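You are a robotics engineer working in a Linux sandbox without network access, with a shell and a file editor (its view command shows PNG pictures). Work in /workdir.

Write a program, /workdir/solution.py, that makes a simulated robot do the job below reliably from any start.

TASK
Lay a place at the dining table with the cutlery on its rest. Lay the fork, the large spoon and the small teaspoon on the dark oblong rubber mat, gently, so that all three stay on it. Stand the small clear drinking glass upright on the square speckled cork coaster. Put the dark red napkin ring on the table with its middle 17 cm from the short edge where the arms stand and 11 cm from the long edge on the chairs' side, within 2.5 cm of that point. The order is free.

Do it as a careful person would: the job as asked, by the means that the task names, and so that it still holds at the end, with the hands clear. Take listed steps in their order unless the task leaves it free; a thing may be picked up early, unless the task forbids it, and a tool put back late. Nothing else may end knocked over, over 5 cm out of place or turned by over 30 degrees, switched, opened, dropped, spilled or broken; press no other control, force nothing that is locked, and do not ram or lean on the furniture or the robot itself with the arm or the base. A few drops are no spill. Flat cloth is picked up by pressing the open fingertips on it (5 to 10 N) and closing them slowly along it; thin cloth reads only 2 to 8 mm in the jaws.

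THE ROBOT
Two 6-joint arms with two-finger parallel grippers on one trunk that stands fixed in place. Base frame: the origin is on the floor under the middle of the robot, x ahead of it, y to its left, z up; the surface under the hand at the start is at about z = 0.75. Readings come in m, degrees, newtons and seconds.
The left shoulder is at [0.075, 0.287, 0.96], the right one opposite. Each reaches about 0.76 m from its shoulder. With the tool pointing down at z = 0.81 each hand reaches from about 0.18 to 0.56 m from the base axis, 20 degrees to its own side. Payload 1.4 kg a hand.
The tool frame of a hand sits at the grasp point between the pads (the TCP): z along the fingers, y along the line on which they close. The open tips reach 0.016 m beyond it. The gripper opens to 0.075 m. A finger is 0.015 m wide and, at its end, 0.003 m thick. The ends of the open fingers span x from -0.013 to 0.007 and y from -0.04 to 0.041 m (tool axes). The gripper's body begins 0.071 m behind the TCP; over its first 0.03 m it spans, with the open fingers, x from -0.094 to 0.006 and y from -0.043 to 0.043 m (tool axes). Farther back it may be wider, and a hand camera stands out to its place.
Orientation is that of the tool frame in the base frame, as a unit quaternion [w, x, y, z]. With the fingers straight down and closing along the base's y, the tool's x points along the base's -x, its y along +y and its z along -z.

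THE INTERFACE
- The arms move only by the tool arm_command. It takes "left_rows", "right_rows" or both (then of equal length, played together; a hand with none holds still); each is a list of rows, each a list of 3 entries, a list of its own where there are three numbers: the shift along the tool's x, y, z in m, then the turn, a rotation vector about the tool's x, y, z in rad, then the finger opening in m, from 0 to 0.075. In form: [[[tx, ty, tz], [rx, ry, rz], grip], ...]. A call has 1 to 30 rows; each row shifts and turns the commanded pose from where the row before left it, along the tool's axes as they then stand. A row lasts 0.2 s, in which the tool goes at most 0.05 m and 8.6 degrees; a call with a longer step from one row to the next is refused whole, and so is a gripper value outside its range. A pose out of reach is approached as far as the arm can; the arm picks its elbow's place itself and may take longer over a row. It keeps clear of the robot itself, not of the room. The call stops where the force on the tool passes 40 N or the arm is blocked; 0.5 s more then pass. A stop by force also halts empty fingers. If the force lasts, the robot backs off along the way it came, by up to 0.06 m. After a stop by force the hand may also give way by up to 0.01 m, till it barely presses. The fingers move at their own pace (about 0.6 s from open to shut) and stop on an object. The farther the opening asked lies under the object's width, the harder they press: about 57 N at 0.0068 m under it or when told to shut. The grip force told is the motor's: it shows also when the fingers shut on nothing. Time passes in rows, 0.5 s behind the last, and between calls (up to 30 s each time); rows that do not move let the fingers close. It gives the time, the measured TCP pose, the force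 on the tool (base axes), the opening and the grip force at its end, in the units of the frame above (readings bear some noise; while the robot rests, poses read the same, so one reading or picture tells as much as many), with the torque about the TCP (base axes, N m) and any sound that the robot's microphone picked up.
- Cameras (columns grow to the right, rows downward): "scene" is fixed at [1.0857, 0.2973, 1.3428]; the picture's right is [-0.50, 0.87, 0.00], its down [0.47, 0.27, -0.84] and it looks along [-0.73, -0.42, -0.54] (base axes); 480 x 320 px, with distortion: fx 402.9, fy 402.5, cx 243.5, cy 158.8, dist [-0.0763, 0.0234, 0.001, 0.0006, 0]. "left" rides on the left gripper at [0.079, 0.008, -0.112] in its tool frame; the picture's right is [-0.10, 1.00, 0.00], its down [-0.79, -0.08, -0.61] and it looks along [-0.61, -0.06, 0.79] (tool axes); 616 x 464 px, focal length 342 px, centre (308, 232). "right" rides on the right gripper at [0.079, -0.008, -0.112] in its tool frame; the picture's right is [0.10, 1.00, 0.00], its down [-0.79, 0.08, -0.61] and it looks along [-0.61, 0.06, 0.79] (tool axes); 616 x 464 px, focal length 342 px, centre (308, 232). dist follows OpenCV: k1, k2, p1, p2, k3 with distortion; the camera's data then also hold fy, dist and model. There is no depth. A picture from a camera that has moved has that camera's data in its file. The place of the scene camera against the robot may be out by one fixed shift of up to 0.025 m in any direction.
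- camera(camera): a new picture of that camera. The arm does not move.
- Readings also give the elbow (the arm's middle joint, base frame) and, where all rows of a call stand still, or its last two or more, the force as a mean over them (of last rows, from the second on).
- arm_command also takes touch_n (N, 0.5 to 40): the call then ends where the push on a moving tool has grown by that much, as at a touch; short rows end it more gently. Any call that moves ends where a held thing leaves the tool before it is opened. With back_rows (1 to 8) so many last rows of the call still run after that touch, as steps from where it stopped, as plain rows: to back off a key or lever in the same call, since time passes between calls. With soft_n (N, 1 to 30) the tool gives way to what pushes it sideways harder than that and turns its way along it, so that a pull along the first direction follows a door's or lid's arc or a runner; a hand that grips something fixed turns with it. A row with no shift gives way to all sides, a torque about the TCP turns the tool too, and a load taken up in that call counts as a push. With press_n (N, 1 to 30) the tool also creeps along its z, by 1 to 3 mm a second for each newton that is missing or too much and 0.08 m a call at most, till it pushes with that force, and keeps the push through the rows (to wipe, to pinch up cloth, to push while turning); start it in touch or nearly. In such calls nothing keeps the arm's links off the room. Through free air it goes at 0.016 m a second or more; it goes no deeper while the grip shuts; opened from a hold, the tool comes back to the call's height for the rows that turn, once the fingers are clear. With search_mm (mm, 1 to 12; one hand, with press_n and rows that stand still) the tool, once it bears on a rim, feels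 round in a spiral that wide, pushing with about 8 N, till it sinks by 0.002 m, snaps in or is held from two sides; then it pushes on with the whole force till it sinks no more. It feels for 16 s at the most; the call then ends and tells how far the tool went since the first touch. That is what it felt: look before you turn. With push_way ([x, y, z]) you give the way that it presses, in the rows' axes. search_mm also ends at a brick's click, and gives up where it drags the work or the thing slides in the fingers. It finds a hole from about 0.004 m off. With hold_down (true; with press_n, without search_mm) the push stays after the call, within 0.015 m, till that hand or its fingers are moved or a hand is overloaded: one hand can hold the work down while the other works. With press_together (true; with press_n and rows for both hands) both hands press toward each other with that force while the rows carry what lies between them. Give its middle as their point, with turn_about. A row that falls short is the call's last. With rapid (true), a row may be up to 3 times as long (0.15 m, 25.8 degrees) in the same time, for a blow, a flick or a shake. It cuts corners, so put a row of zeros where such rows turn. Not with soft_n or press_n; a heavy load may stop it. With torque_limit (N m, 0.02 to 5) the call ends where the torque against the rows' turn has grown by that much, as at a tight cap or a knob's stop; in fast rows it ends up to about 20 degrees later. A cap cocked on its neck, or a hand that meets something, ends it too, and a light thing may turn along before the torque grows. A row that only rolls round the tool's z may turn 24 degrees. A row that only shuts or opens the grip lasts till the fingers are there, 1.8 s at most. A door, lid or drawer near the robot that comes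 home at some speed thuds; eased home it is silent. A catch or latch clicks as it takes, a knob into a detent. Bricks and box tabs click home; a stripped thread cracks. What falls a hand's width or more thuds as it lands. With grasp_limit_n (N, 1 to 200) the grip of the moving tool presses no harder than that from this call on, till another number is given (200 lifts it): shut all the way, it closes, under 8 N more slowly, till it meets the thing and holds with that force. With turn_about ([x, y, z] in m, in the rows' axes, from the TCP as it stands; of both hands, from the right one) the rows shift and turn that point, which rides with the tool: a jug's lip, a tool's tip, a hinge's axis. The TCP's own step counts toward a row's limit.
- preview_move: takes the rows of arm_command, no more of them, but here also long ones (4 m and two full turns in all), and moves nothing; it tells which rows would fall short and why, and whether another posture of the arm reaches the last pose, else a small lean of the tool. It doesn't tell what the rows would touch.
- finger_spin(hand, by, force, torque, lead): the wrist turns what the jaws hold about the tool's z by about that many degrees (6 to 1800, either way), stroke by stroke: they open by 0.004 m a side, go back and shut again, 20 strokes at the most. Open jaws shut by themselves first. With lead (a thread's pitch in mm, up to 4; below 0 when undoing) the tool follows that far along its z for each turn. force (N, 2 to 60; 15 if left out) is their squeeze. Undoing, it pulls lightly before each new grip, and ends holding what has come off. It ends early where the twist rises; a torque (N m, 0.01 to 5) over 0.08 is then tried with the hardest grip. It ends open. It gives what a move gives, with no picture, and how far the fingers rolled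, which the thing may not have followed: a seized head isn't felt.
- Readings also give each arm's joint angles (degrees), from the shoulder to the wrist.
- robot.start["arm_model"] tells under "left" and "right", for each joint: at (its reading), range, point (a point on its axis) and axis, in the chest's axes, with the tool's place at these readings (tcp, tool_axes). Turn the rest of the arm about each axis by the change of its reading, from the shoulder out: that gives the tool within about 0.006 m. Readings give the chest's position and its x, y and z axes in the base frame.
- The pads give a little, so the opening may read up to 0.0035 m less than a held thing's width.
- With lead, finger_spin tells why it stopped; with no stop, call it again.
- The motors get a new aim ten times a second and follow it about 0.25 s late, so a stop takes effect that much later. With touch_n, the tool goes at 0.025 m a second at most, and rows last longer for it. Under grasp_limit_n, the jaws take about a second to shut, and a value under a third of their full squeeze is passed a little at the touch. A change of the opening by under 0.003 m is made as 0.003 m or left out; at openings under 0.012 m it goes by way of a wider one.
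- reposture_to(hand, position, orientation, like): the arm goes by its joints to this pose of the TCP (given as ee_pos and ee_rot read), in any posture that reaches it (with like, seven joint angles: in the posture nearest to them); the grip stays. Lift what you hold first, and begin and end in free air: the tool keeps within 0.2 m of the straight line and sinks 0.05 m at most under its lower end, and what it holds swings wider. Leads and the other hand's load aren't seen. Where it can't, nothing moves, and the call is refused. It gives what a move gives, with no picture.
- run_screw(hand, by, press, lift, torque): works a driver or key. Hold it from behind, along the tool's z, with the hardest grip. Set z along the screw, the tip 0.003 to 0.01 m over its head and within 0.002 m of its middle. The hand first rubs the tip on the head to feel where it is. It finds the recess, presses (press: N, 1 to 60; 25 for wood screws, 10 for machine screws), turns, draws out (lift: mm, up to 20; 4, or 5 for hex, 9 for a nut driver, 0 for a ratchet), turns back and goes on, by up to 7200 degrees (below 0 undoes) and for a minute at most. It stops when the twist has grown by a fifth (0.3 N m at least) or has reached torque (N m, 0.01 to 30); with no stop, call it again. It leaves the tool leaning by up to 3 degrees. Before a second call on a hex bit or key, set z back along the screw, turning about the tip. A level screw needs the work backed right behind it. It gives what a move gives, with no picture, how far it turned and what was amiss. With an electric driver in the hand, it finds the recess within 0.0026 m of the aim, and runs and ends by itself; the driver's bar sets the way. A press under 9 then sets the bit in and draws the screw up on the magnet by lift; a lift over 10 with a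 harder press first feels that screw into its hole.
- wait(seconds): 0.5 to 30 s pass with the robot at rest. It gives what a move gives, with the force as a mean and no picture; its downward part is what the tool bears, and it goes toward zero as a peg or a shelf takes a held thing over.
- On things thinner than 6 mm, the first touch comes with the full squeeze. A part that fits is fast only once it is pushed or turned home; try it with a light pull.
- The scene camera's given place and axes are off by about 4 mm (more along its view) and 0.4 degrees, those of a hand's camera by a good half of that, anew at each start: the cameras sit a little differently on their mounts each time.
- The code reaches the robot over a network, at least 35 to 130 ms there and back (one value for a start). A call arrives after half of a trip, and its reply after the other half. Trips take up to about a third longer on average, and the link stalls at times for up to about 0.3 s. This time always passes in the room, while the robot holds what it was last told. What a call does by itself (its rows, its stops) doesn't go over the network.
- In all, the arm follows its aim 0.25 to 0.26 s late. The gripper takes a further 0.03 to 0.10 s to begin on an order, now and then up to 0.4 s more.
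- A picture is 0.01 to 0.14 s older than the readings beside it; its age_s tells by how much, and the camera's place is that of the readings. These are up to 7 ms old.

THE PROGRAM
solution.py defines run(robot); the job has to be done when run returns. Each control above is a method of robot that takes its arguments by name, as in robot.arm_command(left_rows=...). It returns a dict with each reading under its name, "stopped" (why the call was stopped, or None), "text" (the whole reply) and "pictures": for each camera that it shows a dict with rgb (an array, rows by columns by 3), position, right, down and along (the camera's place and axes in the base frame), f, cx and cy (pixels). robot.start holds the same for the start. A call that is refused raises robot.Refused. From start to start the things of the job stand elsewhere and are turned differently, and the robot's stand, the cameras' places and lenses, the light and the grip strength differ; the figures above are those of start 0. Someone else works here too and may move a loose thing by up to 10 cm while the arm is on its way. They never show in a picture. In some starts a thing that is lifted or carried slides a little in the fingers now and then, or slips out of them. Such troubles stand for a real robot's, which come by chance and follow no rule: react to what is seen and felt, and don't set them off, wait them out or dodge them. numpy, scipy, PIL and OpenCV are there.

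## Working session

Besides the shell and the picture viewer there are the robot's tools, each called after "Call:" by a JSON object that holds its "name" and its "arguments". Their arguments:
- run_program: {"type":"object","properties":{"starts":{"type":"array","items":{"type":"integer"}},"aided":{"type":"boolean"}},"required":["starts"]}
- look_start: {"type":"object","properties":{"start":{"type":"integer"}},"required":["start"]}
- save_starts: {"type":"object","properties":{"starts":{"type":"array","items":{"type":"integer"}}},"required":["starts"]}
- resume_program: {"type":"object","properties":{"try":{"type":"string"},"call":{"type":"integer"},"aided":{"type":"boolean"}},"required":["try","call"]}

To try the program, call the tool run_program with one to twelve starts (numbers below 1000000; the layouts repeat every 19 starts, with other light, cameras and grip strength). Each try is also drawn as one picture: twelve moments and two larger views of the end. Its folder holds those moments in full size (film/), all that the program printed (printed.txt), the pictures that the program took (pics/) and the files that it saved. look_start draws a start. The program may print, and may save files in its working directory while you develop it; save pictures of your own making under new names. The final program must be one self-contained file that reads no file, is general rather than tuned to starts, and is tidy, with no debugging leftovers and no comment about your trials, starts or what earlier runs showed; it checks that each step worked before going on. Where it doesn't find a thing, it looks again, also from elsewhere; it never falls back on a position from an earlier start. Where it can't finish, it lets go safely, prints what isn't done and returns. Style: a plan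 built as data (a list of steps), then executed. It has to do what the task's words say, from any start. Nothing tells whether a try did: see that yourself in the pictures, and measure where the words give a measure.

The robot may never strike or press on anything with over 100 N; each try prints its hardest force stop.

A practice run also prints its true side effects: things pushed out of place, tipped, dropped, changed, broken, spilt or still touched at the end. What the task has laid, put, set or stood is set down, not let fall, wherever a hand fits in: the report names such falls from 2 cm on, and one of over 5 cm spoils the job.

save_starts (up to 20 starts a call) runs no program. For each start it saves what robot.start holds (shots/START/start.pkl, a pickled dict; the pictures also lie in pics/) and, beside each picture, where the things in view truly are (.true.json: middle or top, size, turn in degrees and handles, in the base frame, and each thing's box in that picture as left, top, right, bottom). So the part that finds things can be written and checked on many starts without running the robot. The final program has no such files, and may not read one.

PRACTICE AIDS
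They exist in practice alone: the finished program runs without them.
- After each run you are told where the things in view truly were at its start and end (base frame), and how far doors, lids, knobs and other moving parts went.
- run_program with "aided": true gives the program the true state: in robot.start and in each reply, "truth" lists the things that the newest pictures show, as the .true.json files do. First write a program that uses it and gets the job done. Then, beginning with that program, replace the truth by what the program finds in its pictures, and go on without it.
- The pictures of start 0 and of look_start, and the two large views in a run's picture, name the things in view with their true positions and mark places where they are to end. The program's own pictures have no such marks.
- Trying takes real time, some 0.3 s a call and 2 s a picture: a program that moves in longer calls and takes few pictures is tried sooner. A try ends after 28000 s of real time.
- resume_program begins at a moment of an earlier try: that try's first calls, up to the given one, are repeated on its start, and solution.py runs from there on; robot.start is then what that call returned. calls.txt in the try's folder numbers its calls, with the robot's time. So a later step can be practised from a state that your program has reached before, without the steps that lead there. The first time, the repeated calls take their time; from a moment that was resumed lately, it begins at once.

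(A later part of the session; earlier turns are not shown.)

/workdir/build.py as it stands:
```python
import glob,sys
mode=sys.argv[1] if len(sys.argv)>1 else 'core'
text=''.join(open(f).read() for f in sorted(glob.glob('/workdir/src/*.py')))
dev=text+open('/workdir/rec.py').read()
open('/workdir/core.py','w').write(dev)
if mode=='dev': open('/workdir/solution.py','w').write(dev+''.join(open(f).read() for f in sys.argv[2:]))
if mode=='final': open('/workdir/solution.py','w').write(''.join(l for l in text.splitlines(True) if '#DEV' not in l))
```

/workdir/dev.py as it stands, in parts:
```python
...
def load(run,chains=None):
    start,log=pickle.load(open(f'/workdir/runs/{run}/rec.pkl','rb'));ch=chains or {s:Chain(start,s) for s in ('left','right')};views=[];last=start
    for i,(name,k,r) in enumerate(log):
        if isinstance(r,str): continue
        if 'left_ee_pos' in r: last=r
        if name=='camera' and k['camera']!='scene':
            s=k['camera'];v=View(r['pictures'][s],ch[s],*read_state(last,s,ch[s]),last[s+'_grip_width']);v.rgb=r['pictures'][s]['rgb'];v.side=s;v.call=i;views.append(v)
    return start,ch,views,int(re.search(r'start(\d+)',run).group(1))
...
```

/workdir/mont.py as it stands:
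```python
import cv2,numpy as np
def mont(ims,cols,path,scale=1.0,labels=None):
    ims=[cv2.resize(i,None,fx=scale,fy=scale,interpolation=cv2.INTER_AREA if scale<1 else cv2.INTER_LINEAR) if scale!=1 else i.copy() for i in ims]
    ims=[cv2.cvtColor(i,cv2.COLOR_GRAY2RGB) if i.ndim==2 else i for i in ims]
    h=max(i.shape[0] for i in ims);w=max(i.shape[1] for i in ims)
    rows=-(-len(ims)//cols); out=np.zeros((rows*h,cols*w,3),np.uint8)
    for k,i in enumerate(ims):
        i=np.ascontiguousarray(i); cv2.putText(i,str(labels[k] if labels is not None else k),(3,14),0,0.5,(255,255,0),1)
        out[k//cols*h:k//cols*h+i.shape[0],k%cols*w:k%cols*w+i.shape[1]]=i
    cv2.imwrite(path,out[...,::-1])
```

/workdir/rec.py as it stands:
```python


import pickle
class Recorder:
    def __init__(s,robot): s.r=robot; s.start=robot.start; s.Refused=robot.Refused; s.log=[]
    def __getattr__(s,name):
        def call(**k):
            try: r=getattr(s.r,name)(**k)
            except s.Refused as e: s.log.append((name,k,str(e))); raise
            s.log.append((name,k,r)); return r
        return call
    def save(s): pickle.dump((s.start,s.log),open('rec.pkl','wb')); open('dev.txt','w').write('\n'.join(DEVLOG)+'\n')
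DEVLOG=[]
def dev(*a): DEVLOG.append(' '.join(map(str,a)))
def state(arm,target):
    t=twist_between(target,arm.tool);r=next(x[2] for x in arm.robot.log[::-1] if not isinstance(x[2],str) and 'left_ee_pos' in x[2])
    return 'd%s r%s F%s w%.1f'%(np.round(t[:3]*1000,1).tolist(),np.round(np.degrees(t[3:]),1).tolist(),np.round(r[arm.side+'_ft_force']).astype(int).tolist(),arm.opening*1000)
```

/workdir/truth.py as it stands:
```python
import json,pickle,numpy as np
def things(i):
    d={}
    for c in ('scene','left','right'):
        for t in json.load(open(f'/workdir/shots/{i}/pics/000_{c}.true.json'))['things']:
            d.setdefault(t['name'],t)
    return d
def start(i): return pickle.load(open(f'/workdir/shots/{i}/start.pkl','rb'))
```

```bash
cd /workdir && cat src/e_arm.py src/f_plan.py
```

```text
# ---------------------------------------------------------------- an arm

class Arm:
    """Moves one hand along true poses and takes pictures with its camera."""

    FRICTION = np.radians([0.15, 0.5, 0.42, 0.33, 0.28, 0.33])      # how far each joint trails its aim

    def __init__(self, robot, side):
        self.robot, self.side, self.chain = robot, side, Chain(robot.start, side)
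        self.note(robot.start)
        self.aim, self.grip = self.read, FULL_OPENING

    def note(self, reply):
        self.read, self.joints = read_state(reply, self.side, self.chain)
        self.opening = reply[self.side + "_grip_width"]

    @property
    def tool(self):
        return self.chain.true_pose(self.read, self.joints)

    def rows(self, aims):
        steps = np.linalg.inv(np.concatenate([self.aim[None], aims[:-1]])) @ aims
        return {self.side + "_rows": [[step[:3, 3].tolist(), rotvec(step[:3, :3]).tolist(), self.grip]
                                      for step in steps]}

    def play(self, aims, **options):
        """Send the hand through these poses (as read). Returns why it stopped early, or None."""
        aims = np.concatenate([line(start, end, 0.034)[1:] for start, end in zip([self.aim, *aims], aims)])
        for part in np.array_split(aims, (len(aims) + 29) // 30):
            reply = self.robot.arm_command(**self.rows(part), **options)
            self.note(reply)
            stopped = reply["stopped"] or next((key for key in reply if "out of reach" in key), None)
            self.aim = self.read if stopped else part[-1]
            if stopped:
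                return stopped
        return None

    def aims(self, path, step):
        """Aims along a path of true poses: eased in and out, and ahead of each joint by its friction."""
        lengths = np.r_[0, np.cumsum(extent(twist_between(path[:-1], path[1:])) + 1e-9)]
        count = int(lengths[-1] / step) + 3
        paces = np.minimum(np.minimum(np.arange(count), np.arange(count)[::-1]) + 1, 3)
        marks = np.r_[0, np.cumsum(paces)] / paces.sum() * lengths[-1]
        joints = np.array([np.interp(marks, lengths, joint) for joint in self.chain.solve(path)[0].T]).T
        return self.chain.forward(joints[1:] + self.FRICTION * np.clip(np.diff(joints, axis=0) / 5e-4, -1, 1))[0]

    def can_follow(self, path):
        """Whether the robot finds this path in reach and clear of its own body."""
        return "every row is in reach" in self.robot.preview_move(
            **self.rows(self.aims(path, max(0.02, len(path) * 0.005 / 24))))

    def follow(self, path, step=0.026, **options):
        return self.play(self.aims(path, step), **options)

    def settle(self, target, within=0.0015):
        """Correct the aim until the hand rests at this true pose. Returns how far it is off."""
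        wanted = self.chain.solve(target)[0]
        for _ in range(4):
            if extent(twist_between(self.tool, target)) < within:
                break
            reached, aimed = self.chain.inverse(np.array([self.read, self.aim]))[0]
            miss, lead = wanted - reached, aimed - reached
            push = np.sign(miss) * np.maximum(self.FRICTION, lead * np.sign(miss))
            if self.play(self.chain.forward(wanted + np.where(np.abs(miss) > 1e-3, push, lead)[None])[0]):
                break
        return extent(twist_between(self.tool, target))

    def set_grip(self, opening, **options):
        self.grip = float(opening)
        return self.play(np.array([self.aim] * 2), **options)

    def look(self):
        self.note(self.robot.wait(seconds=0.5))
        picture = self.robot.camera(camera=self.side)["pictures"][self.side]
        return View(picture, self.chain, self.read, self.joints, self.opening)


# ---------------------------------------------------------------- planning

class Space:
    """How much room there is around any point, with some things left out."""

    BEAM_X, BEAM_HEIGHT = 0.16, 0.16        # the beam that carries the arms

    def __init__(self, table, without=()):
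        self.low, self.cell = np.r_[table.LOW, TABLE_Z], table.CELL
        heights = np.where(table.grid[..., 0] < self.BEAM_X, self.BEAM_HEIGHT, table.clutter)
        for thing in table.known():
            if thing.closed and thing not in without:
                cells = np.int32((thing.footprint()[:, 1::-1] - table.LOW[::-1]) / self.cell * 16)
                top = thing.floor + thing.height - TABLE_Z
                heights = np.maximum(heights, cv2.fillPoly(np.zeros_like(heights), [cells], top, shift=4))
        layers = [np.ones(heights.shape)]
        for level in np.arange(self.cell / 4, 0.24, self.cell):
            solid = np.uint8(heights > level)
            outside, inside = (cv2.distanceTransform(part, cv2.DIST_L2, 5) for part in (1 - solid, solid))
            layers.append(np.minimum((outside - inside) * self.cell, np.maximum(layers[-1], 0) + self.cell))
        self.room = np.dstack(layers[1:])

    def clearance(self, points, allowance=0.0):
        """The least room around these points (along their last axis but one)."""
        cells = np.clip(np.round((points - self.low) / self.cell).astype(int), 0, np.array(self.room.shape) - 1)
        return (self.room[cells[..., 0], cells[..., 1], cells[..., 2]] + allowance).min(-1)


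def shortfall(value, wanted):
    return np.maximum(0, 1 - value / wanted) ** 2


def backed_off(hands, distance=0.08):
    return shifted(hands, unit(UP - hands[..., :3, 2]) * distance)


def grasps(thing):
    """Hand poses that grip the thing where it is, and how awkward each is."""
    if isinstance(thing, Cutlery):
        yaw, tilt, roll, shift = (axis.ravel() for axis in np.meshgrid(
            [0, 180], [-12, 0, 8, 16, 24, 32], [-18, -12, -6, 0, 6, 12, 18], [-0.025, -0.012, 0, 0.012]))
        axes = hand_axes(thing.place[2] + np.radians(yaw), np.radians(tilt), np.radians(roll))
        points = transform(thing.frame(), np.outer(thing.balance + shift, [1, 0, 0]))
        points[:, 2] += 0.004 * np.abs(axes[:, 2, 0]) + thing.width / 2 * np.abs(axes[:, 2, 1])
        return pose(points - axes @ TIP, axes), (tilt / 25) ** 2 + (roll / 8) ** 2 + (shift / 0.02) ** 2
    yaw, tilt = (axis.ravel() for axis in np.meshgrid(np.arange(-180, 180, 10), np.arange(0, 58, 7)))
    axes = hand_axes(np.radians(yaw), np.radians(tilt))
    height = max(0.021, thing.height - 0.027)
    return pose(np.r_[thing.place[:2], thing.floor + height] - 0.002 * axes[..., 0], axes), (tilt / 40) ** 2


def pose_costs(arm, hands, space, opening):
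    """How hard it is for the arm to come down to each of these poses; infinite where it cannot."""
    slack = arm.chain.solve(np.array([hands, backed_off(hands)]))[1].min(0)
    span = np.linalg.norm(arm.chain.wrist(hands)[:, :2], axis=1)
    costs, fine = np.full(len(hands), np.inf), (slack > 0.015) & (span > 0.14)
    points = hand_points(opening)
    nimble = np.interp(points[:, 2], [-0.02, 0.005], [0, 0.012])       # the fingertips need less room than the rest
    room = np.min([space.clearance(transform(backed_off(hands[fine], distance), points), nimble)
                   for distance in (0, 0.025, 0.05, 0.08)], 0)
    above = transform(hands[fine], points[points[:, 2] < -0.05])[..., 2].min(-1) - TABLE_Z - 0.012
    costs[fine] = np.where((room > -0.012) & (above > 0.008), 0, np.inf) + (
        8 * shortfall(room, 0.022) + 8 * shortfall(above, 0.025) + 2 * shortfall(slack[fine], 0.12)
        + 20 * shortfall(span[fine], 0.22))
    return costs


def best_transfer(arm, table, thing, goals, hands=None):
    """The cost and the hand's poses at both ends of the easiest way to take the thing to one of the goals."""
    costs = np.zeros(1)
    if hands is None:
        hands, costs = grasps(thing)
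        around = Space(table, (thing, table.support(thing, thing.place)))
        costs = costs + pose_costs(arm, hands, around, thing.width + thing.play)
        best = np.argsort(costs)[:min(100, np.isfinite(costs).sum())]
        hands, costs = hands[best], costs[best]
    if not len(hands) or not len(goals):
        return np.inf, None, None
    ends = goals[:, None] @ np.linalg.inv(thing.frame()) @ hands
    around = Space(table, (thing, table.support(thing, goals[0, :3, 3])))
    costs = costs + pose_costs(arm, ends.reshape(-1, 4, 4), around, thing.width + 0.012).reshape(ends.shape[:2])
    costs += 0.15 * np.abs(arm.chain.yaw(ends) - arm.chain.yaw(hands))
    goal, grasp = np.unravel_index(np.argmin(costs), costs.shape)
    return costs[goal, grasp], hands[grasp], ends[goal, grasp]


def routes(arm, end, space, points, margin):
    """Paths of the hand to a pose that are in reach and have room, the best first."""
    start, found = arm.tool, []
    spin = (arm.chain.yaw(end) - arm.chain.yaw(start)) * UP
    lean = rotvec(turn(-spin) @ end[:3, :3] @ start[:3, :3].T)
    aside = np.cross(UP, end[:3, 3] - start[:3, 3])
    length = extent(np.r_[end[:3, 3] - start[:3, 3], spin + lean])
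    share = np.linspace(0, 1, int(length / 0.005) + 2)[:, None]
    for lift, bow in product((None, 0, 0.015, 0.03, 0.05, 0.075, 0.1, 0.13), (0, -0.12, 0.12, -0.25, 0.25)):
        places = start[:3, 3] + share * (end[:3, 3] - start[:3, 3]) + bow * np.sin(np.pi * share) * aside
        if lift is not None:
            places[:, 2] = max(start[2, 3], end[2, 3]) + lift
        across = pose(places, turn(share * spin) @ turn(share * lean) @ start[:3, :3])
        path = np.concatenate([line(start, across[0])[:-1], across, line(across[-1], end)[1:]])
        room = space.clearance(transform(path[::2], points))
        if room.min() > min(0.004, room[0], room[-1]) - 0.003:
            detour = 0 if lift is None else 0.1 + 8 * lift
            found.append((shortfall(room, margin).sum() * 2 + detour + 1.5 * abs(bow), path))
    for _, path in sorted(found, key=lambda pair: pair[0]):
        if arm.chain.solve(path)[1][3:].min(initial=1) > 0:
            yield path
```

```bash
cd /workdir && cat src/g_job.py; cat dev.py
```

```text
# ---------------------------------------------------------------- the steps of the job

@dataclass
class Lay:
    """Lay a piece of cutlery along a base, if possible at spot: toward its own head, and to the base's left."""

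    thing: str
    base: str
    spot: tuple

    def __str__(self):
        return f"the {self.thing} on the {self.base}"

    def holds(self, table):
        thing, base = table.things[self.thing], table.things[self.base]
        return thing.place is not None and base.place is not None and base.depth(thing.footprint()).min() > -0.002

    def goals(self, table):
        """The roomiest place on the base for each way round."""
        thing, base = table.things[self.thing], table.things[self.base]
        others = [other for other in table.known() if other.small and other is not thing
                  and base.depth(other.footprint()).max() > -0.02]
        spots = ground_grid((-0.05, -0.04), (0.051, 0.041), 0.002, base.height)[::2].reshape(-1, 3)
        goals = []
        for way in (1, -1):
            frames = base.frame() @ pose(spots, turn(np.arccos(way) * UP))
            points = transform(frames, np.vstack([thing.points[::4, :2], thing.corners[::3]]) @ np.eye(2, 3))
            room = np.min([base.depth(points) - 0.002] + [-other.depth(points) for other in others], 0).min(-1)
            astray = np.abs(spots[:, :2] * [way, np.sign(np.cos(base.place[2]))] - self.spot) @ [0.02, 0.7]
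            best = np.argmax(np.minimum(room, 0.009) - astray - (room < 0.002) * (0.1 - 20 * room))
            goals += [frames[best]] * bool(room[best] > -0.004)
        return np.array(goals)


@dataclass
class Stand:
    """Stand a round thing on a base, at spot in the base's own axes."""

    thing: str
    base: str
    spot: tuple
    within: float

    def __str__(self):
        return f"the {self.thing} at its place on the {self.base}"

    def point(self, table):
        base = table.things[self.base]
        return transform(base.frame(), np.array([[*self.spot, base.height]]))[0]

    def holds(self, table):
        thing, base = table.things[self.thing], table.things[self.base]
        return (thing.place is not None and base.place is not None
                and np.linalg.norm(thing.place[:2] - self.point(table)[:2]) < self.within)

    def goals(self, table):
        """The nearest free place, at any yaw."""
        thing = table.things[self.thing]
        shifts = np.vstack([[0, 0, 0], 0.7 * self.within * heading(np.arange(8) * np.pi / 4)])
        points = self.point(table) + shifts
        room = Space(table, (thing, table.things[self.base])).clearance(points[:, None]) - thing.width / 2
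        best = np.argmax(np.minimum(room, 0.008))
        return pose(points[best], turn(np.outer(np.radians(np.arange(0, 360, 10)), UP)))[:36 * (room[best] > 0.002)]


PLAN = [
    Lay("spoon", "mat", spot=(0.018, -0.028)),
    Lay("fork", "mat", spot=(-0.022, 0.002)),
    Lay("teaspoon", "mat", spot=(0.0, 0.032)),
    Stand("ring", "table", spot=(0.17, 0.11), within=0.014),
    Stand("glass", "coaster", spot=(0.0, 0.0), within=0.013),
]

# Where each hand looks from (x, y, z, yaw, tilt). The last place is also where it waits.
SURVEY = {
    "left": [(0.25, 0.13, 0.99, -10, 0), (0.43, 0.10, 0.94, -10, 25), (0.54, 0.16, 0.93, -75, 25),
             (0.57, 0.23, 0.93, -45, 25), (0.48, 0.28, 0.93, -30, 12), (0.34, 0.24, 0.93, -45, 25),
             (0.27, 0.29, 0.98, -10, 0)],
    "right": [(0.25, -0.16, 1.00, 0, 0), (0.34, -0.02, 0.93, 45, 20), (0.46, 0.03, 0.93, 10, 25),
              (0.36, -0.04, 0.93, -30, 25), (0.42, -0.20, 0.95, 15, 10), (0.24, -0.29, 0.98, 10, 0)],
}


def lookout(x, y, z, yaw, tilt):
    return pose([x, y, z], hand_axes(np.radians(yaw), np.radians(tilt)))


class Job:
    """Carries out the steps with both arms."""

    def __init__(self, robot):
        self.arms = [Arm(robot, side) for side in SURVEY]
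        self.table = Table()
        self.held = None            # the thing in a hand, and its pose in that hand's frame

    # -- moving

    def travel(self, arm, end):
        """Move the hand and what it holds to a pose, clear of everything."""
        points, without = hand_points(max(arm.grip, arm.opening)), ()
        if self.held:
            thing, hold = self.held
            outline = transform(np.linalg.inv(thing.frame()), thing.footprint())
            points, without = np.vstack([points, transform(hold, outline)]), (thing,)
        for path in islice(routes(arm, end, Space(self.table, without), points, 0.018 if self.held else 0.035), 6):
            if arm.can_follow(path):
                dev("travel", arm.side, len(path), "top %.3f" % path[:, 2, 3].max())  #DEV
                stopped = arm.follow(path, step=0.018 if self.held else 0.026)
                if stopped:
                    raise Trouble(f"the {arm.side} arm was stopped: {stopped}")
                return
            dev("preview refuses", arm.robot.log[-1][2]["text"][:300])  #DEV
        raise Trouble(f"no free way was found for the {arm.side} arm")

    def park(self, arm):
        rest = lookout(*SURVEY[arm.side][-1])
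        if extent(twist_between(arm.tool, rest)) > 0.04:
            self.travel(arm, rest)

    def make_way(self, arm):
        for other in self.arms:
            if other is not arm:
                self.park(other)

    # -- looking

    def look_round(self, brief=False):
        """Pictures from each hand's lookouts; in brief, only from the first and the last."""
        views_by_arm = []
        for arm in self.arms:
            self.make_way(arm)
            arm.grip = 0.004
            views_by_arm.append([])
            for place in SURVEY[arm.side][::len(SURVEY[arm.side]) - 1 if brief else 1]:
                self.travel(arm, lookout(*place))
                views_by_arm[-1].append(arm.look())
        return views_by_arm

    def survey(self):
        self.table.survey(self.look_round())
        dev({t.name: np.round(t.place[:2], 3).tolist() for t in self.table.known()})  #DEV

    def inspect(self):
        """Make sure that all is where it is thought to be; else survey the table anew."""
        views = sum(self.look_round(brief=True), [])
        things = [self.table.things[name] for name in ("mat", "coaster", *(step.thing for step in PLAN))]
        dev("inspect", ["%.2f" % self.table.try_place(t, views, t.place)[0] for t in things])  #DEV
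        if not all(thing.place is not None and self.table.confirm(thing, views) for thing in things):
            self.survey()

    def find(self, thing, arm):
        """Look for a thing from where the hand is, and if need be with the other hand's camera too."""
        views = [arm.look()]
        dev("find", thing.name, "%.2f" % self.table.try_place(thing, views, thing.place, 0.3)[0], "%.2f/%.2f" % agreement(thing, views), np.round((self.table.try_place(thing, views, thing.place)[1].place - thing.place) * [1000, 1000, 57], 1))  #DEV
        if self.table.confirm(thing, views) or self.table.search(thing, views, thing.place):
            return
        views = [other.look() for other in self.arms if other is not arm]
        if not self.table.search(thing, views, thing.place):
            raise Trouble(f"the {thing.name} is not where it was")

    # -- taking and setting down

    def relay_goals(self, thing):
        """A free place on the table within easy reach of both arms."""
        points = ground_grid((0.26, -0.2), (0.5, 0.2), 0.01, TABLE_Z).reshape(-1, 3)
        room = np.minimum(Space(self.table, (thing,)).clearance(points[:, None]),
                          self.table.things["table"].depth(points)) - thing.size / 2
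        spans = np.max([np.linalg.norm(points[:, :2] - arm.chain.points[0, :2], axis=1) for arm in self.arms], 0)
        best = np.argmin(spans + 0.3 * shortfall(room, 0.03) + (room < 0.004))
        return pose(points[best], turn(np.outer(np.radians(np.arange(0, 360, 10)), UP)))

    def choose(self, step):
        """The easiest way to go on with a step: its cost, the arm, the grasp, and the goals if it is a relay."""
        thing, goals = self.table.things[step.thing], step.goals(self.table)
        options = [(*best_transfer(arm, self.table, thing, goals)[:2], arm, None) for arm in self.arms]
        if len(goals) and min(option[0] for option in options) > 6:
            relay = self.relay_goals(thing)
            if np.linalg.norm(relay[0, :2, 3] - thing.place[:2]) > 0.04:
                for arm in self.arms:
                    cost, grasp, _ = best_transfer(arm, self.table, thing, relay)
                    options.append((cost + 4, grasp, arm, relay))
        dev("choose", step.thing, ["%.1f" % o[0] for o in options])  #DEV
        return min(options, key=lambda option: option[0])

    def take(self, arm, thing, grasp):
        """Grip the thing and lift it a little. False if it turns out to lie elsewhere."""
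        self.make_way(arm)
        arm.grip = min(FULL_OPENING, thing.width + thing.play)
        self.travel(arm, backed_off(grasp))
        before = thing.frame()
        self.find(thing, arm)
        if extent(twist_between(before, thing.frame())) > 0.015:
            return False
        grasp = thing.frame() @ np.linalg.inv(before) @ grasp
        near = backed_off(grasp, 0.012 if isinstance(thing, Cutlery) else 0.04)
        arm.follow(line(arm.tool, near))
        dev("near", state(arm, near))  #DEV
        arm.settle(near)
        dev("settled", state(arm, near))  #DEV
        self.table.try_place(thing, [arm.look()], thing.place)  #DEV
        if isinstance(thing, Cutlery):
            r = arm.follow(line(arm.tool, shifted(grasp, -0.004 * UP)), step=0.005)
        else:
            r = arm.follow(line(arm.tool, grasp), step=0.008)
            arm.settle(grasp, 0.002)
        dev("down", r, state(arm, grasp))  #DEV
        arm.set_grip(0, grasp_limit_n=thing.squeeze)
        dev("shut", state(arm, grasp))  #DEV
        if abs(arm.opening - thing.width) > 0.006:
            raise Trouble(f"the {thing.name} was not gripped")
        hold = np.linalg.inv(arm.tool) @ thing.frame()
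        self.held = thing, hold
        r = arm.follow(line(arm.tool, shifted(arm.tool, 0.028 * UP)), step=0.008)
        dev("lifted", r, state(arm, grasp))  #DEV
        arm.look()  #DEV
        return True

    def put(self, arm, step, relay):
        thing, hold = self.held
        for _ in range(3):
            goals = step.goals(self.table) if relay is None else relay
            cost, _, end = best_transfer(arm, self.table, thing, goals, (thing.frame() @ np.linalg.inv(hold))[None])
            if not np.isfinite(cost):
                raise Trouble(f"the {thing.name} cannot be set down at its place")
            above = shifted(end, 0.022 * UP)
            self.travel(arm, above)
            base = self.table.things[step.base]
            if relay is not None or not base.closed:
                break
            before = base.frame()
            self.find(base, arm)
            if extent(twist_between(before, base.frame())) < 0.01:
                end = base.frame() @ np.linalg.inv(before) @ end
                break
        near = shifted(end, 0.008 * UP)
        arm.follow(line(arm.tool, near), step=0.008)
        arm.settle(near)
        dev("near", state(arm, near))  #DEV
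        r = arm.follow(line(arm.tool, shifted(end, -0.002 * UP)), step=0.004)
        dev("down", r, state(arm, end))  #DEV
        placed = arm.tool @ hold
        arm.set_grip(min(FULL_OPENING, thing.width + 0.012))
        self.held = None
        thing.place, thing.floor = np.r_[placed[:2, 3], np.arctan2(placed[1, 0], placed[0, 0])], (end @ hold)[2, 3]
        arm.follow(line(arm.tool, backed_off(end)), step=0.012)
        self.find(thing, arm)


def run(robot):
    robot = Recorder(robot)  #DEV
    job = Job(robot)
    try:
        job.survey()
        for _ in range(12):
            pending = [step for step in PLAN if not step.holds(job.table)]
            if not pending:
                job.inspect()
                break
            options = []
            for step in pending:
                options.append((*job.choose(step), step))
                if options[-1][0] < 4:
                    break
            cost, grasp, arm, relay, step = min(options, key=lambda option: option[0])
            dev("==", step.thing, arm.side, "relay" if relay is not None else "", "yaw %.0f" % np.degrees(arm.chain.yaw(grasp)), "tilt %.0f" % np.degrees(np.arccos(-grasp[2, 2])))  #DEV
            if job.take(arm, job.table.things[step.thing], grasp):
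                job.put(arm, step, relay)
        for arm in job.arms:
            job.park(arm)
    except Trouble as trouble:
        print("Not done:", trouble)
    finally:  #DEV
        robot.save()  #DEV
import pickle,time,sys,re,glob
import core as C
from core import *
from mont import *
from truth import things as true_things
np.set_printoptions(precision=1,suppress=True,linewidth=170)
NAMES={'mat':'drip mat','coaster':'coaster','spoon':'table spoon','fork':'table fork','teaspoon':'teaspoon','ring':'napkin ring','glass':'juice glass'}
def truth(n):
    d=true_things(n%19);o={k:np.array([*d[v]['centre'][:2],np.radians(d[v]['yaw'])]) for k,v in NAMES.items()}
    o['table']=np.array([o['mat'][0]-.17,o['mat'][1]-.29,0]);o['mat'][2]=0
    return o
def load(run,chains=None):
    start,log=pickle.load(open(f'/workdir/runs/{run}/rec.pkl','rb'));ch=chains or {s:Chain(start,s) for s in ('left','right')};views=[];last=start
    for i,(name,k,r) in enumerate(log):
        if isinstance(r,str): continue
        if 'left_ee_pos' in r: last=r
        if name=='camera' and k['camera']!='scene':
            s=k['camera'];v=View(r['pictures'][s],ch[s],*read_state(last,s,ch[s]),last[s+'_grip_width']);v.rgb=r['pictures'][s]['rgb'];v.side=s;v.call=i;views.append(v)
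    return start,ch,views,int(re.search(r'start(\d+)',run).group(1))
def draw(v,ths):
    im=v.rgb.copy()
    for t in ths:
        if t.place is None: continue
        for u in v.project(t.outline(v.eye)[0])[0]:
            if abs(u).max()<2000: cv2.circle(im,(int(u[0]*16),int(u[1]*16)),10,(0,255,0),-1,cv2.LINE_AA,4)
    return im
def report(tb,n,views=None):
    tr=truth(n);out=[];ref=(tb.things['mat'].place-tr['mat'])[:2]
    for name,t in tb.things.items():
        if name not in tr: continue
        if t.place is None: out.append(name+' NONE');continue
        d=t.place-tr[name];d[2]=wrap(d[2],np.pi/2 if name=='coaster' else 2*np.pi)*(name not in('ring','glass'))
        if name!='mat': d[:2]-=ref
        out.append('%s(%.0f %.0f %.0f)%s'%(name[:3],*(d*[1000,1000,57]),'%.2f'%agreement(t,views)[0] if views else ''))
    return ' '.join(out)
def map_pic(tb,h=None):
    h=tb.clutter if h is None else h
    im=cv2.applyColorMap(np.uint8(np.clip(h/0.12,0,1)*255),cv2.COLORMAP_TURBO)[...,::-1];im=cv2.resize(im,None,fx=2,fy=2,interpolation=0).copy()
    for t in tb.known(): cv2.polylines(im,[np.int32(((t.footprint()[:,:2]-tb.LOW)/tb.CELL*2+1)[:,::-1])],True,(255,255,255))
    return im
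def calibrated(run):
    start,ch,views,n=load(run);tb=Table();e,w,p=pickle.load(open(f'/workdir/runs/{run}/cal.pkl','rb'))
    for s in e: ch[s].error=e[s]
    for v,x in zip(views,w): v.wobble=x;v.update()
    for k in p: tb.things[k].place=p[k]
    return tb,views,n
import os
def surveyed(run):
    """table after the survey (cached), all views"""
    f=f'/workdir/runs/{run}/cal.pkl'
    if not os.path.exists(f):
        start,ch,views,n=load(run);tb=Table();sv=views[:13];tb.survey([[v for v in sv if v.side==s] for s in ('left','right')])
        pickle.dump(({s:c.error for s,c in ch.items()},[v.wobble for v in sv],{k:t.place for k,t in tb.things.items()}),open(f,'wb'))
    tb,views,n=calibrated(run)
    for v in views: v.update()
    return tb,views,n
def show_edges(v,t,reach=0.004):
    im=v.rgb.copy();e=find_edges(t,v,reach);P=v.project(e['points'])[0]
    for p,nn,m,s,seen in zip(P,e['normals'],e['miss'],e['strength'],e['seen']):
        if seen:
            cv2.circle(im,tuple(np.int32(p*16)),16,(0,0,255),-1,cv2.LINE_AA,4);cv2.circle(im,tuple(np.int32((p+nn*m)*16)),16,(int(255*(1-s)),int(255*s),0),-1,cv2.LINE_AA,4)
    return im
```

```bash
cd /workdir && python3 build.py dev && cat runs/009_start19/calls.txt | sed -n 60,110p | cut -c1-220
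```

```text
60 80.0 s wait
61 80.0 s camera
62 81.8 s arm_command
63 83.0 s arm_command
64 84.8 s arm_command
65 85.9 s wait
66 86.2 s camera
67 86.5 s preview_move
68 89.1 s arm_command
69 90.1 s wait
70 90.2 s camera
71 91.6 s arm_command
72 93.2 s arm_command
73 94.2 s arm_command
74 96.6 s arm_command
75 97.7 s wait
76 97.8 s camera
77 98.4 s preview_move
78 100.0 s arm_command
79 101.1 s wait
80 101.2 s camera
81 102.8 s arm_command
82 103.6 s arm_command
83 104.4 s arm_command
84 105.5 s wait
85 105.6 s camera
86 107.4 s arm_command
87 108.6 s arm_command
88 110.3 s arm_command
89 111.4 s wait
90 111.5 s camera
91 111.9 s preview_move
92 114.3 s arm_command
93 115.4 s wait
94 115.5 s camera
95 116.9 s arm_command
96 117.7 s arm_command
97 118.5 s arm_command
98 119.3 s arm_command
99 120.1 s arm_command
100 121.5 s arm_command
101 122.8 s arm_command
102 125.3 s arm_command
103 126.3 s wait
104 126.4 s camera
105 127.2 s preview_move
106 131.0 s arm_command
107 131.1 s preview_move
108 134.7 s arm_command
109 135.8 s wait
110 135.9 s camera
```

Call:
{"name": "run_program", "arguments": {"starts": [20,21,22,26]}}

```text
start 20: the program ran to its end; ended at 143 s after 112 calls; force stops 0; side effects: sugar spoon is still touched; picture: runs/010_start20/film.png
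truly, at the start (base frame, m): table fork middle [0.4, -0.17, 0.752], turned -180.0 degrees; drip mat middle [0.42, -0.07, 0.756], turned 90.0 degrees; table spoon middle [0.4, -0.23, 0.753], turned -180.0 degrees; teaspoon middle [0.45, 0.03, 0.752], turned -180.0 degrees; napkin ring middle [0.484, 0.092, 0.765], turned -160.0 degrees; left table setting top [0.57, -0.18, 0.75], turned 90.0 degrees; juice glass middle [0.604, 0.08, 0.793], turned -174.0 degrees; coaster middle [0.388, 0.138, 0.753], turned 3.0 degrees; vitamin tablet middle [0.32, 0.23, 0.757], turned 0.0 degrees; vitamin tablet middle [0.34, 0.23, 0.757], turned 0.0 degrees; vitamin tablet middle [0.3, 0.23, 0.757], turned 0.0 degrees; vitamin dish middle [0.32, 0.23, 0.757], turned 0.0 degrees; mon lid middle [0.39, 0.327, 0.772], turned to -0.0 degrees (shut 0.0, open 110.0); tue lid middle [0.42, 0.327, 0.772], turned to -0.0 degrees (shut 0.0, open 110.0); wed lid middle [0.45, 0.327, 0.772], turned to -0.0 degrees (shut 0.0, open 110.0); thu lid middle [0.48, 0.327, 0.772], turned to -0.0 degrees (shut 0.0, open 110.0)
truly, at the end (base frame, m): table fork middle [0.434, -0.065, 0.764], turned -180.0 degrees; drip mat middle [0.42, -0.07, 0.756], turned 90.0 degrees; table spoon middle [0.4, -0.096, 0.765], turned 180.0 degrees; teaspoon middle [0.451, 0.019, 0.752], turned 179.0 degrees; napkin ring middle [0.484, 0.092, 0.765], turned -160.0 degrees; left table setting top [0.57, -0.18, 0.75], turned 90.0 degrees; juice glass middle [0.604, 0.08, 0.793], turned -174.0 degrees; coaster middle [0.388, 0.138, 0.753], turned 3.0 degrees; salt shaker middle [0.6, 0.2, 0.792], turned 0.0 degrees; vitamin dish middle [0.32, 0.23, 0.757], turned 0.0 degrees; pepper shaker middle [0.66, 0.2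, 0.792], turned 0.0 degrees; wed lid middle [0.45, 0.327, 0.772], turned to -0.0 degrees (shut 0.0, open 110.0); tue lid middle [0.42, 0.327, 0.772], turned to -0.0 degrees (shut 0.0, open 110.0); thu lid middle [0.48, 0.327, 0.772], turned to -0.0 degrees (shut 0.0, open 110.0); vitamin organizer middle [0.48, 0.33, 0.76], turned 0.0 degrees; mon lid middle [0.39, 0.327, 0.772], turned to -0.0 degrees (shut 0.0, open 110.0)
truly, parts that move: mon lid turns from 0 (shut) to 110 (open) degrees: -0 at the start, -0 to -0 on the way, -0 at the end; tue lid turns from 0 (shut) to 110 (open) degrees: -0 at the start, -0 to -0 on the way, -0 at the end; wed lid turns from 0 (shut) to 110 (open) degrees: -0 at the start, -0 to -0 on the way, -0 at the end; thu lid turns from 0 (shut) to 110 (open) degrees: -0 at the start, -0 to -0 on the way, -0 at the end; fri lid turns from 0 (shut) to 110 (open) degrees: -0 at the start, -0 to -0 on the way, -0 at the end; sat lid turns from 0 (shut) to 110 (open) degrees: -0 at the start, -0 to -0 on the way, -0 at the end; sun lid turns from 0 (shut) to 110 (open) degrees: -0 at the start, -0 to -0 on the way, -0 at the end
Not done: the teaspoon was not gripped

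start 21: the program ran to its end; ended at 85 s after 63 calls; force stops 0; side effects: none; picture: runs/010_start21/film.png
truly, at the start (base frame, m): table fork middle [0.4, -0.07, 0.752], turned -180.0 degrees; drip mat middle [0.42, 0.03, 0.756], turned 90.0 degrees; table spoon middle [0.4, -0.13, 0.753], turned -180.0 degrees; teaspoon middle [0.45, 0.13, 0.752], turned -180.0 degrees; napkin ring middle [0.468, 0.284, 0.765], turned -155.0 degrees; left table setting top [0.57, -0.08, 0.75], turned 90.0 degrees; juice glass middle [0.644, 0.054, 0.793], turned 47.0 degrees; coaster middle [0.298, 0.152, 0.753], turned -7.0 degrees; vitamin tablet middle [0.34, 0.33, 0.757], turned 0.0 degrees; vitamin tablet middle [0.32, 0.33, 0.757], turned 0.0 degrees; vitamin dish middle [0.32, 0.33, 0.757], turned 0.0 degrees; vitamin tablet middle [0.3, 0.33, 0.757], turned 0.0 degrees; mon lid middle [0.39, 0.427, 0.772], turned to -0.0 degrees (shut 0.0, open 110.0); tue lid middle [0.42, 0.427, 0.772], turned to -0.0 degrees (shut 0.0, open 110.0); wed lid middle [0.45, 0.427, 0.772], turned to -0.0 degrees (shut 0.0, open 110.0); salt shaker middle [0.6, 0.3, 0.792], turned 0.0 degrees
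truly, at the end (base frame, m): table fork middle [0.4, -0.07, 0.752], turned -180.0 degrees; drip mat middle [0.42, 0.03, 0.756], turned 90.0 degrees; table spoon middle [0.474, -0.152, 0.753], turned -177.0 degrees; teaspoon middle [0.45, 0.13, 0.752], turned -180.0 degrees; napkin ring middle [0.468, 0.284, 0.765], turned -155.0 degrees; left table setting top [0.57, -0.08, 0.75], turned 90.0 degrees; juice glass middle [0.644, 0.054, 0.793], turned 47.0 degrees; coaster middle [0.298, 0.152, 0.753], turned -7.0 degrees; vitamin tablet middle [0.3, 0.33, 0.757], turned 0.0 degrees; vitamin tablet middle [0.32, 0.33, 0.757], turned 0.0 degrees; vitamin dish middle [0.32, 0.33, 0.757], turned 0.0 degrees; vitamin tablet middle [0.34, 0.33, 0.757], turned 0.0 degrees; mon lid middle [0.39, 0.427, 0.772], turned to -0.0 degrees (shut 0.0, open 110.0); tue lid middle [0.42, 0.427, 0.772], turned to -0.0 degrees (shut 0.0, open 110.0); wed lid middle [0.45, 0.427, 0.772], turned to -0.0 degrees (shut 0.0, open 110.0); thu lid middle [0.48, 0.427, 0.772], turned to -0.0 degrees (shut 0.0, open 110.0)
truly, parts that move: mon lid turns from 0 (shut) to 110 (open) degrees: -0 at the start, -0 to -0 on the way, -0 at the end; tue lid turns from 0 (shut) to 110 (open) degrees: -0 at the start, -0 to -0 on the way, -0 at the end; wed lid turns from 0 (shut) to 110 (open) degrees: -0 at the start, -0 to -0 on the way, -0 at the end; thu lid turns from 0 (shut) to 110 (open) degrees: -0 at the start, -0 to -0 on the way, -0 at the end; fri lid turns from 0 (shut) to 110 (open) degrees: -0 at the start, -0 to -0 on the way, -0 at the end; sat lid turns from 0 (shut) to 110 (open) degrees: -0 at the start, -0 to -0 on the way, -0 at the end; sun lid turns from 0 (shut) to 110 (open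) degrees: -0 at the start, -0 to -0 on the way, -0 at the end
Not done: the spoon was not gripped

start 22: the program ran to its end; ended at 110 s after 86 calls; force stops 0; side effects: table fork is still touched; picture: runs/010_start22/film.png
truly, at the start (base frame, m): table fork middle [0.4, -0.12, 0.752], turned -180.0 degrees; drip mat middle [0.42, -0.02, 0.756], turned 90.0 degrees; table spoon middle [0.4, -0.18, 0.753], turned 180.0 degrees; teaspoon middle [0.45, 0.08, 0.752], turned 180.0 degrees; napkin ring middle [0.575, 0.178, 0.765], turned 79.0 degrees; left table setting top [0.57, -0.13, 0.75], turned 90.0 degrees; juice glass middle [0.603, 0.053, 0.793], turned -46.0 degrees; coaster middle [0.308, 0.139, 0.753], turned 6.0 degrees; vitamin tablet middle [0.32, 0.28, 0.757], turned 0.0 degrees; vitamin tablet middle [0.3, 0.28, 0.757], turned 0.0 degrees; vitamin tablet middle [0.34, 0.28, 0.757], turned 0.0 degrees; vitamin dish middle [0.32, 0.28, 0.757], turned 0.0 degrees; mon lid middle [0.39, 0.376, 0.772], turned to -0.0 degrees (shut 0.0, open 110.0); tue lid middle [0.42, 0.376, 0.772], turned to -0.0 degrees (shut 0.0, open 110.0); wed lid middle [0.45, 0.376, 0.772], turned to -0.0 degrees (shut 0.0, open 110.0); salt shaker middle [0.6, 0.25, 0.792], turned 0.0 degrees
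truly, at the end (base frame, m): table fork middle [0.466, -0.121, 0.752], turned 180.0 degrees; drip mat middle [0.42, -0.02, 0.756], turned 90.0 degrees; table spoon middle [0.402, -0.048, 0.765], turned 180.0 degrees; teaspoon middle [0.45, 0.08, 0.752], turned 180.0 degrees; napkin ring middle [0.575, 0.178, 0.765], turned 79.0 degrees; left table setting top [0.57, -0.13, 0.75], turned 90.0 degrees; juice glass middle [0.603, 0.053, 0.793], turned -46.0 degrees; coaster middle [0.308, 0.139, 0.753], turned 6.0 degrees; vitamin tablet middle [0.3, 0.28, 0.757], turned 0.0 degrees; vitamin tablet middle [0.32, 0.28, 0.757], turned 0.0 degrees; vitamin dish middle [0.32, 0.28, 0.757], turned 0.0 degrees; vitamin tablet middle [0.34, 0.28, 0.757], turned 0.0 degrees; mon lid middle [0.39, 0.376, 0.772], turned to -0.0 degrees (shut 0.0, open 110.0); tue lid middle [0.42, 0.376, 0.772], turned to -0.0 degrees (shut 0.0, open 110.0); wed lid middle [0.45, 0.376, 0.772], turned to -0.0 degrees (shut 0.0, open 110.0); thu lid middle [0.48, 0.376, 0.772], turned to -0.0 degrees (shut 0.0, open 110.0)
truly, parts that move: mon lid turns from 0 (shut) to 110 (open) degrees: -0 at the start, -0 to -0 on the way, -0 at the end; tue lid turns from 0 (shut) to 110 (open) degrees: -0 at the start, -0 to -0 on the way, -0 at the end; wed lid turns from 0 (shut) to 110 (open) degrees: -0 at the start, -0 to -0 on the way, -0 at the end; thu lid turns from 0 (shut) to 110 (open) degrees: -0 at the start, -0 to -0 on the way, -0 at the end; sat lid turns from 0 (shut) to 110 (open) degrees: -0 at the start, -0 to -0 on the way, -0 at the end; fri lid turns from 0 (shut) to 110 (open) degrees: -0 at the start, -0 to -0 on the way, -0 at the end
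Not done: the fork was not gripped

start 26: the program ran to its end; ended at 194 s after 153 calls; force stops 0; side effects: none; picture: runs/010_start26/film.png
truly, at the start (base frame, m): table fork middle [0.4, -0.17, 0.752], turned -180.0 degrees; drip mat middle [0.42, -0.07, 0.756], turned 90.0 degrees; table spoon middle [0.4, -0.23, 0.753], turned 180.0 degrees; teaspoon middle [0.475, 0.046, 0.752], turned 9.0 degrees; napkin ring middle [0.414, 0.127, 0.765], turned -106.0 degrees; left table setting top [0.57, -0.18, 0.75], turned 90.0 degrees; juice glass middle [0.498, 0.122, 0.793], turned 77.0 degrees; coaster middle [0.326, 0.119, 0.753], turned 5.0 degrees; vitamin tablet middle [0.34, 0.23, 0.757], turned 0.0 degrees; vitamin tablet middle [0.32, 0.23, 0.757], turned 0.0 degrees; vitamin dish middle [0.32, 0.23, 0.757], turned 0.0 degrees; mon lid middle [0.39, 0.326, 0.772], turned to -0.0 degrees (shut 0.0, open 110.0); tue lid middle [0.42, 0.326, 0.772], turned to -0.0 degrees (shut 0.0, open 110.0); wed lid middle [0.45, 0.326, 0.772], turned to -0.0 degrees (shut 0.0, open 110.0); thu lid middle [0.48, 0.326, 0.772], turned to -0.0 degrees (shut 0.0, open 110.0); vitamin organizer middle [0.48, 0.33, 0.76], turned 0.0 degrees
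truly, at the end (base frame, m): table fork middle [0.437, -0.068, 0.764], turned -180.0 degrees; drip mat middle [0.42, -0.07, 0.756], turned 90.0 degrees; table spoon middle [0.396, -0.096, 0.765], turned -180.0 degrees; teaspoon middle [0.4, -0.043, 0.764], turned -1.0 degrees; napkin ring middle [0.44, 0.049, 0.765], turned -109.0 degrees; left table setting top [0.57, -0.18, 0.75], turned 90.0 degrees; juice glass middle [0.498, 0.122, 0.793], turned 77.0 degrees; coaster middle [0.326, 0.119, 0.753], turned 5.0 degrees; vitamin dish middle [0.32, 0.23, 0.757], turned 0.0 degrees; tue lid middle [0.42, 0.326, 0.772], turned to -0.0 degrees (shut 0.0, open 110.0); mon lid middle [0.39, 0.326, 0.772], turned to -0.0 degrees (shut 0.0, open 110.0); wed lid middle [0.45, 0.326, 0.772], turned to -0.0 degrees (shut 0.0, open 110.0); salt shaker middle [0.6, 0.2, 0.792], turned 0.0 degrees; thu lid middle [0.48, 0.326, 0.772], turned to -0.0 degrees (shut 0.0, open 110.0); vitamin organizer middle [0.48, 0.33, 0.76], turned 0.0 degrees; fri lid middle [0.51, 0.326, 0.772], turned to -0.0 degrees (shut 0.0, open 110.0)
truly, parts that move: mon lid turns from 0 (shut) to 110 (open) degrees: -0 at the start, -0 to -0 on the way, -0 at the end; tue lid turns from 0 (shut) to 110 (open) degrees: -0 at the start, -0 to -0 on the way, -0 at the end; wed lid turns from 0 (shut) to 110 (open) degrees: -0 at the start, -0 to -0 on the way, -0 at the end; thu lid turns from 0 (shut) to 110 (open) degrees: -0 at the start, -0 to -0 on the way, -0 at the end; fri lid turns from 0 (shut) to 110 (open) degrees: -0 at the start, -0 to -0 on the way, -0 at the end; sat lid turns from 0 (shut) to 110 (open) degrees: -0 at the start, -0 to -0 on the way, -0 at the end; sun lid turns from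 0 (shut) to 110 (open) degrees: -0 at the start, -0 to -0 on the way, -0 at the end
Not done: the ring was not gripped
```

```bash
cd /workdir && for s in 20 21 22 26; do echo "--- $s"; tail -n 9 runs/010_start$s/dev.txt | cut -c1-200; done; cat pics.py
```

```text
--- 20
choose teaspoon ['3.3', '3.3']
== teaspoon left  yaw -1 tilt 20
travel right 65 top 0.980
travel left 69 top 0.983
find teaspoon 1.00 0.03/0.89 [ 0.4 -4.5 -0.4]
near d[0.8, -1.5, 2.3] r[-0.0, -0.2, 0.0] F[-5, 4, 1] w31.8
settled d[-0.8, -0.7, 0.5] r[0.1, 0.2, -0.2] F[-6, 4, 1] w31.8
down None d[0.0, -0.7, 5.1] r[-0.0, -0.1, 0.2] F[-3, 2, 5] w31.8
shut d[2.5, -2.5, 5.3] r[-0.5, -0.6, 0.0] F[-3, 3, 4] w0.0
--- 21
{'table': [0.242, -0.263], 'mat': [0.42, 0.021], 'coaster': [0.301, 0.146], 'pill box': [0.487, 0.419], 'fork': [0.399, -0.077], 'spoon': [0.398, -0.138], 'teaspoon': [0.453, 0.121], 'ring': [0.473, 0
choose spoon ['0.9', '0.0']
== spoon right  yaw -1 tilt 0
travel right 55 top 0.981
find spoon 0.99 0.72/0.86 [-1.3  2.1 -0.1]
near d[-0.2, -0.4, -0.3] r[0.1, -0.3, 0.2] F[0, 0, 1] w33.7
settled d[-0.2, -0.4, -0.3] r[0.1, -0.3, 0.2] F[0, 0, 1] w33.7
down None d[-1.8, -0.3, 1.3] r[-0.0, 0.4, 0.2] F[-4, -2, 5] w33.7
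shut d[-0.0, -0.3, 0.2] r[0.1, 0.0, 0.2] F[-3, -2, 5] w0.0
--- 22
find spoon 0.97 0.10/0.86 [ 1.4 -3.   0.1]
choose fork ['1.0', '0.2']
== fork right  yaw -1 tilt 8
travel right 19 top 0.857
find fork 1.00 1.00/0.69 [ 0.4 -1.  -0.2]
near d[0.4, 0.7, 0.9] r[0.1, -0.1, 0.2] F[0, 1, 2] w34.2
settled d[0.4, 0.7, 0.9] r[0.1, -0.1, 0.2] F[0, 1, 2] w34.2
down None d[0.0, 1.2, -1.7] r[0.1, -0.2, -0.0] F[0, 0, 4] w34.2
shut d[-0.3, -0.3, -1.7] r[-0.4, -0.1, 0.1] F[-2, -1, 3] w22.7
--- 26
choose ring ['4.4', '0.5']
== ring right  yaw -10 tilt 28
travel left 80 top 0.980
travel right 96 top 0.978
find ring 0.90 0.69/1.00 [-2.2  1.9  0. ]
near d[-3.5, -0.0, -0.9] r[-0.0, 0.4, 0.2] F[-4, -7, 0] w66.1
settled d[-0.7, 0.1, -0.4] r[-0.0, -0.1, 0.1] F[4, 7, 0] w66.1
down None d[-0.2, 0.1, 1.6] r[0.2, 0.0, 0.0] F[2, 4, 1] w66.1
shut d[-0.6, -1.7, -0.8] r[-0.1, 0.2, -0.4] F[-3, -6, 0] w0.0
from dev import *
# pics.py RUN FIRST [LAST] [scale] [cols]
run=sys.argv[1];start,ch,views,n=load(run);a=int(sys.argv[2]);b=int(sys.argv[3]) if len(sys.argv)>3 else 999
vs=views[a:b];mont([v.rgb for v in vs],int(sys.argv[5]) if len(sys.argv)>5 else 4,'v/a.png',float(sys.argv[4]) if len(sys.argv)>4 else 0.7,[f'{a+i} c{v.call}' for i,v in enumerate(vs)])
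```

```bash
cd /workdir && cat > t21.py <<'E'
from dev import *
ims=[];lab=[]
for s in (20,21,22,26):
    start,ch,views,n=load(f'010_start{s}')
    for v in views[-2:]: ims.append(v.rgb);lab.append(f'{s} c{v.call}')
mont(ims,4,'v/a.png',0.7,lab)
E
python3 t21.py; tail -n 14 runs/010_start21/calls.txt
```

```text
50 45.3 s camera
51 45.5 s preview_move
52 48.0 s arm_command
53 49.1 s wait
54 49.1 s camera
55 75.3 s preview_move
56 78.2 s arm_command
57 79.3 s wait
58 79.3 s camera
59 80.9 s arm_command
60 82.0 s wait
61 82.1 s camera
62 83.8 s arm_command
63 85.4 s arm_command
```

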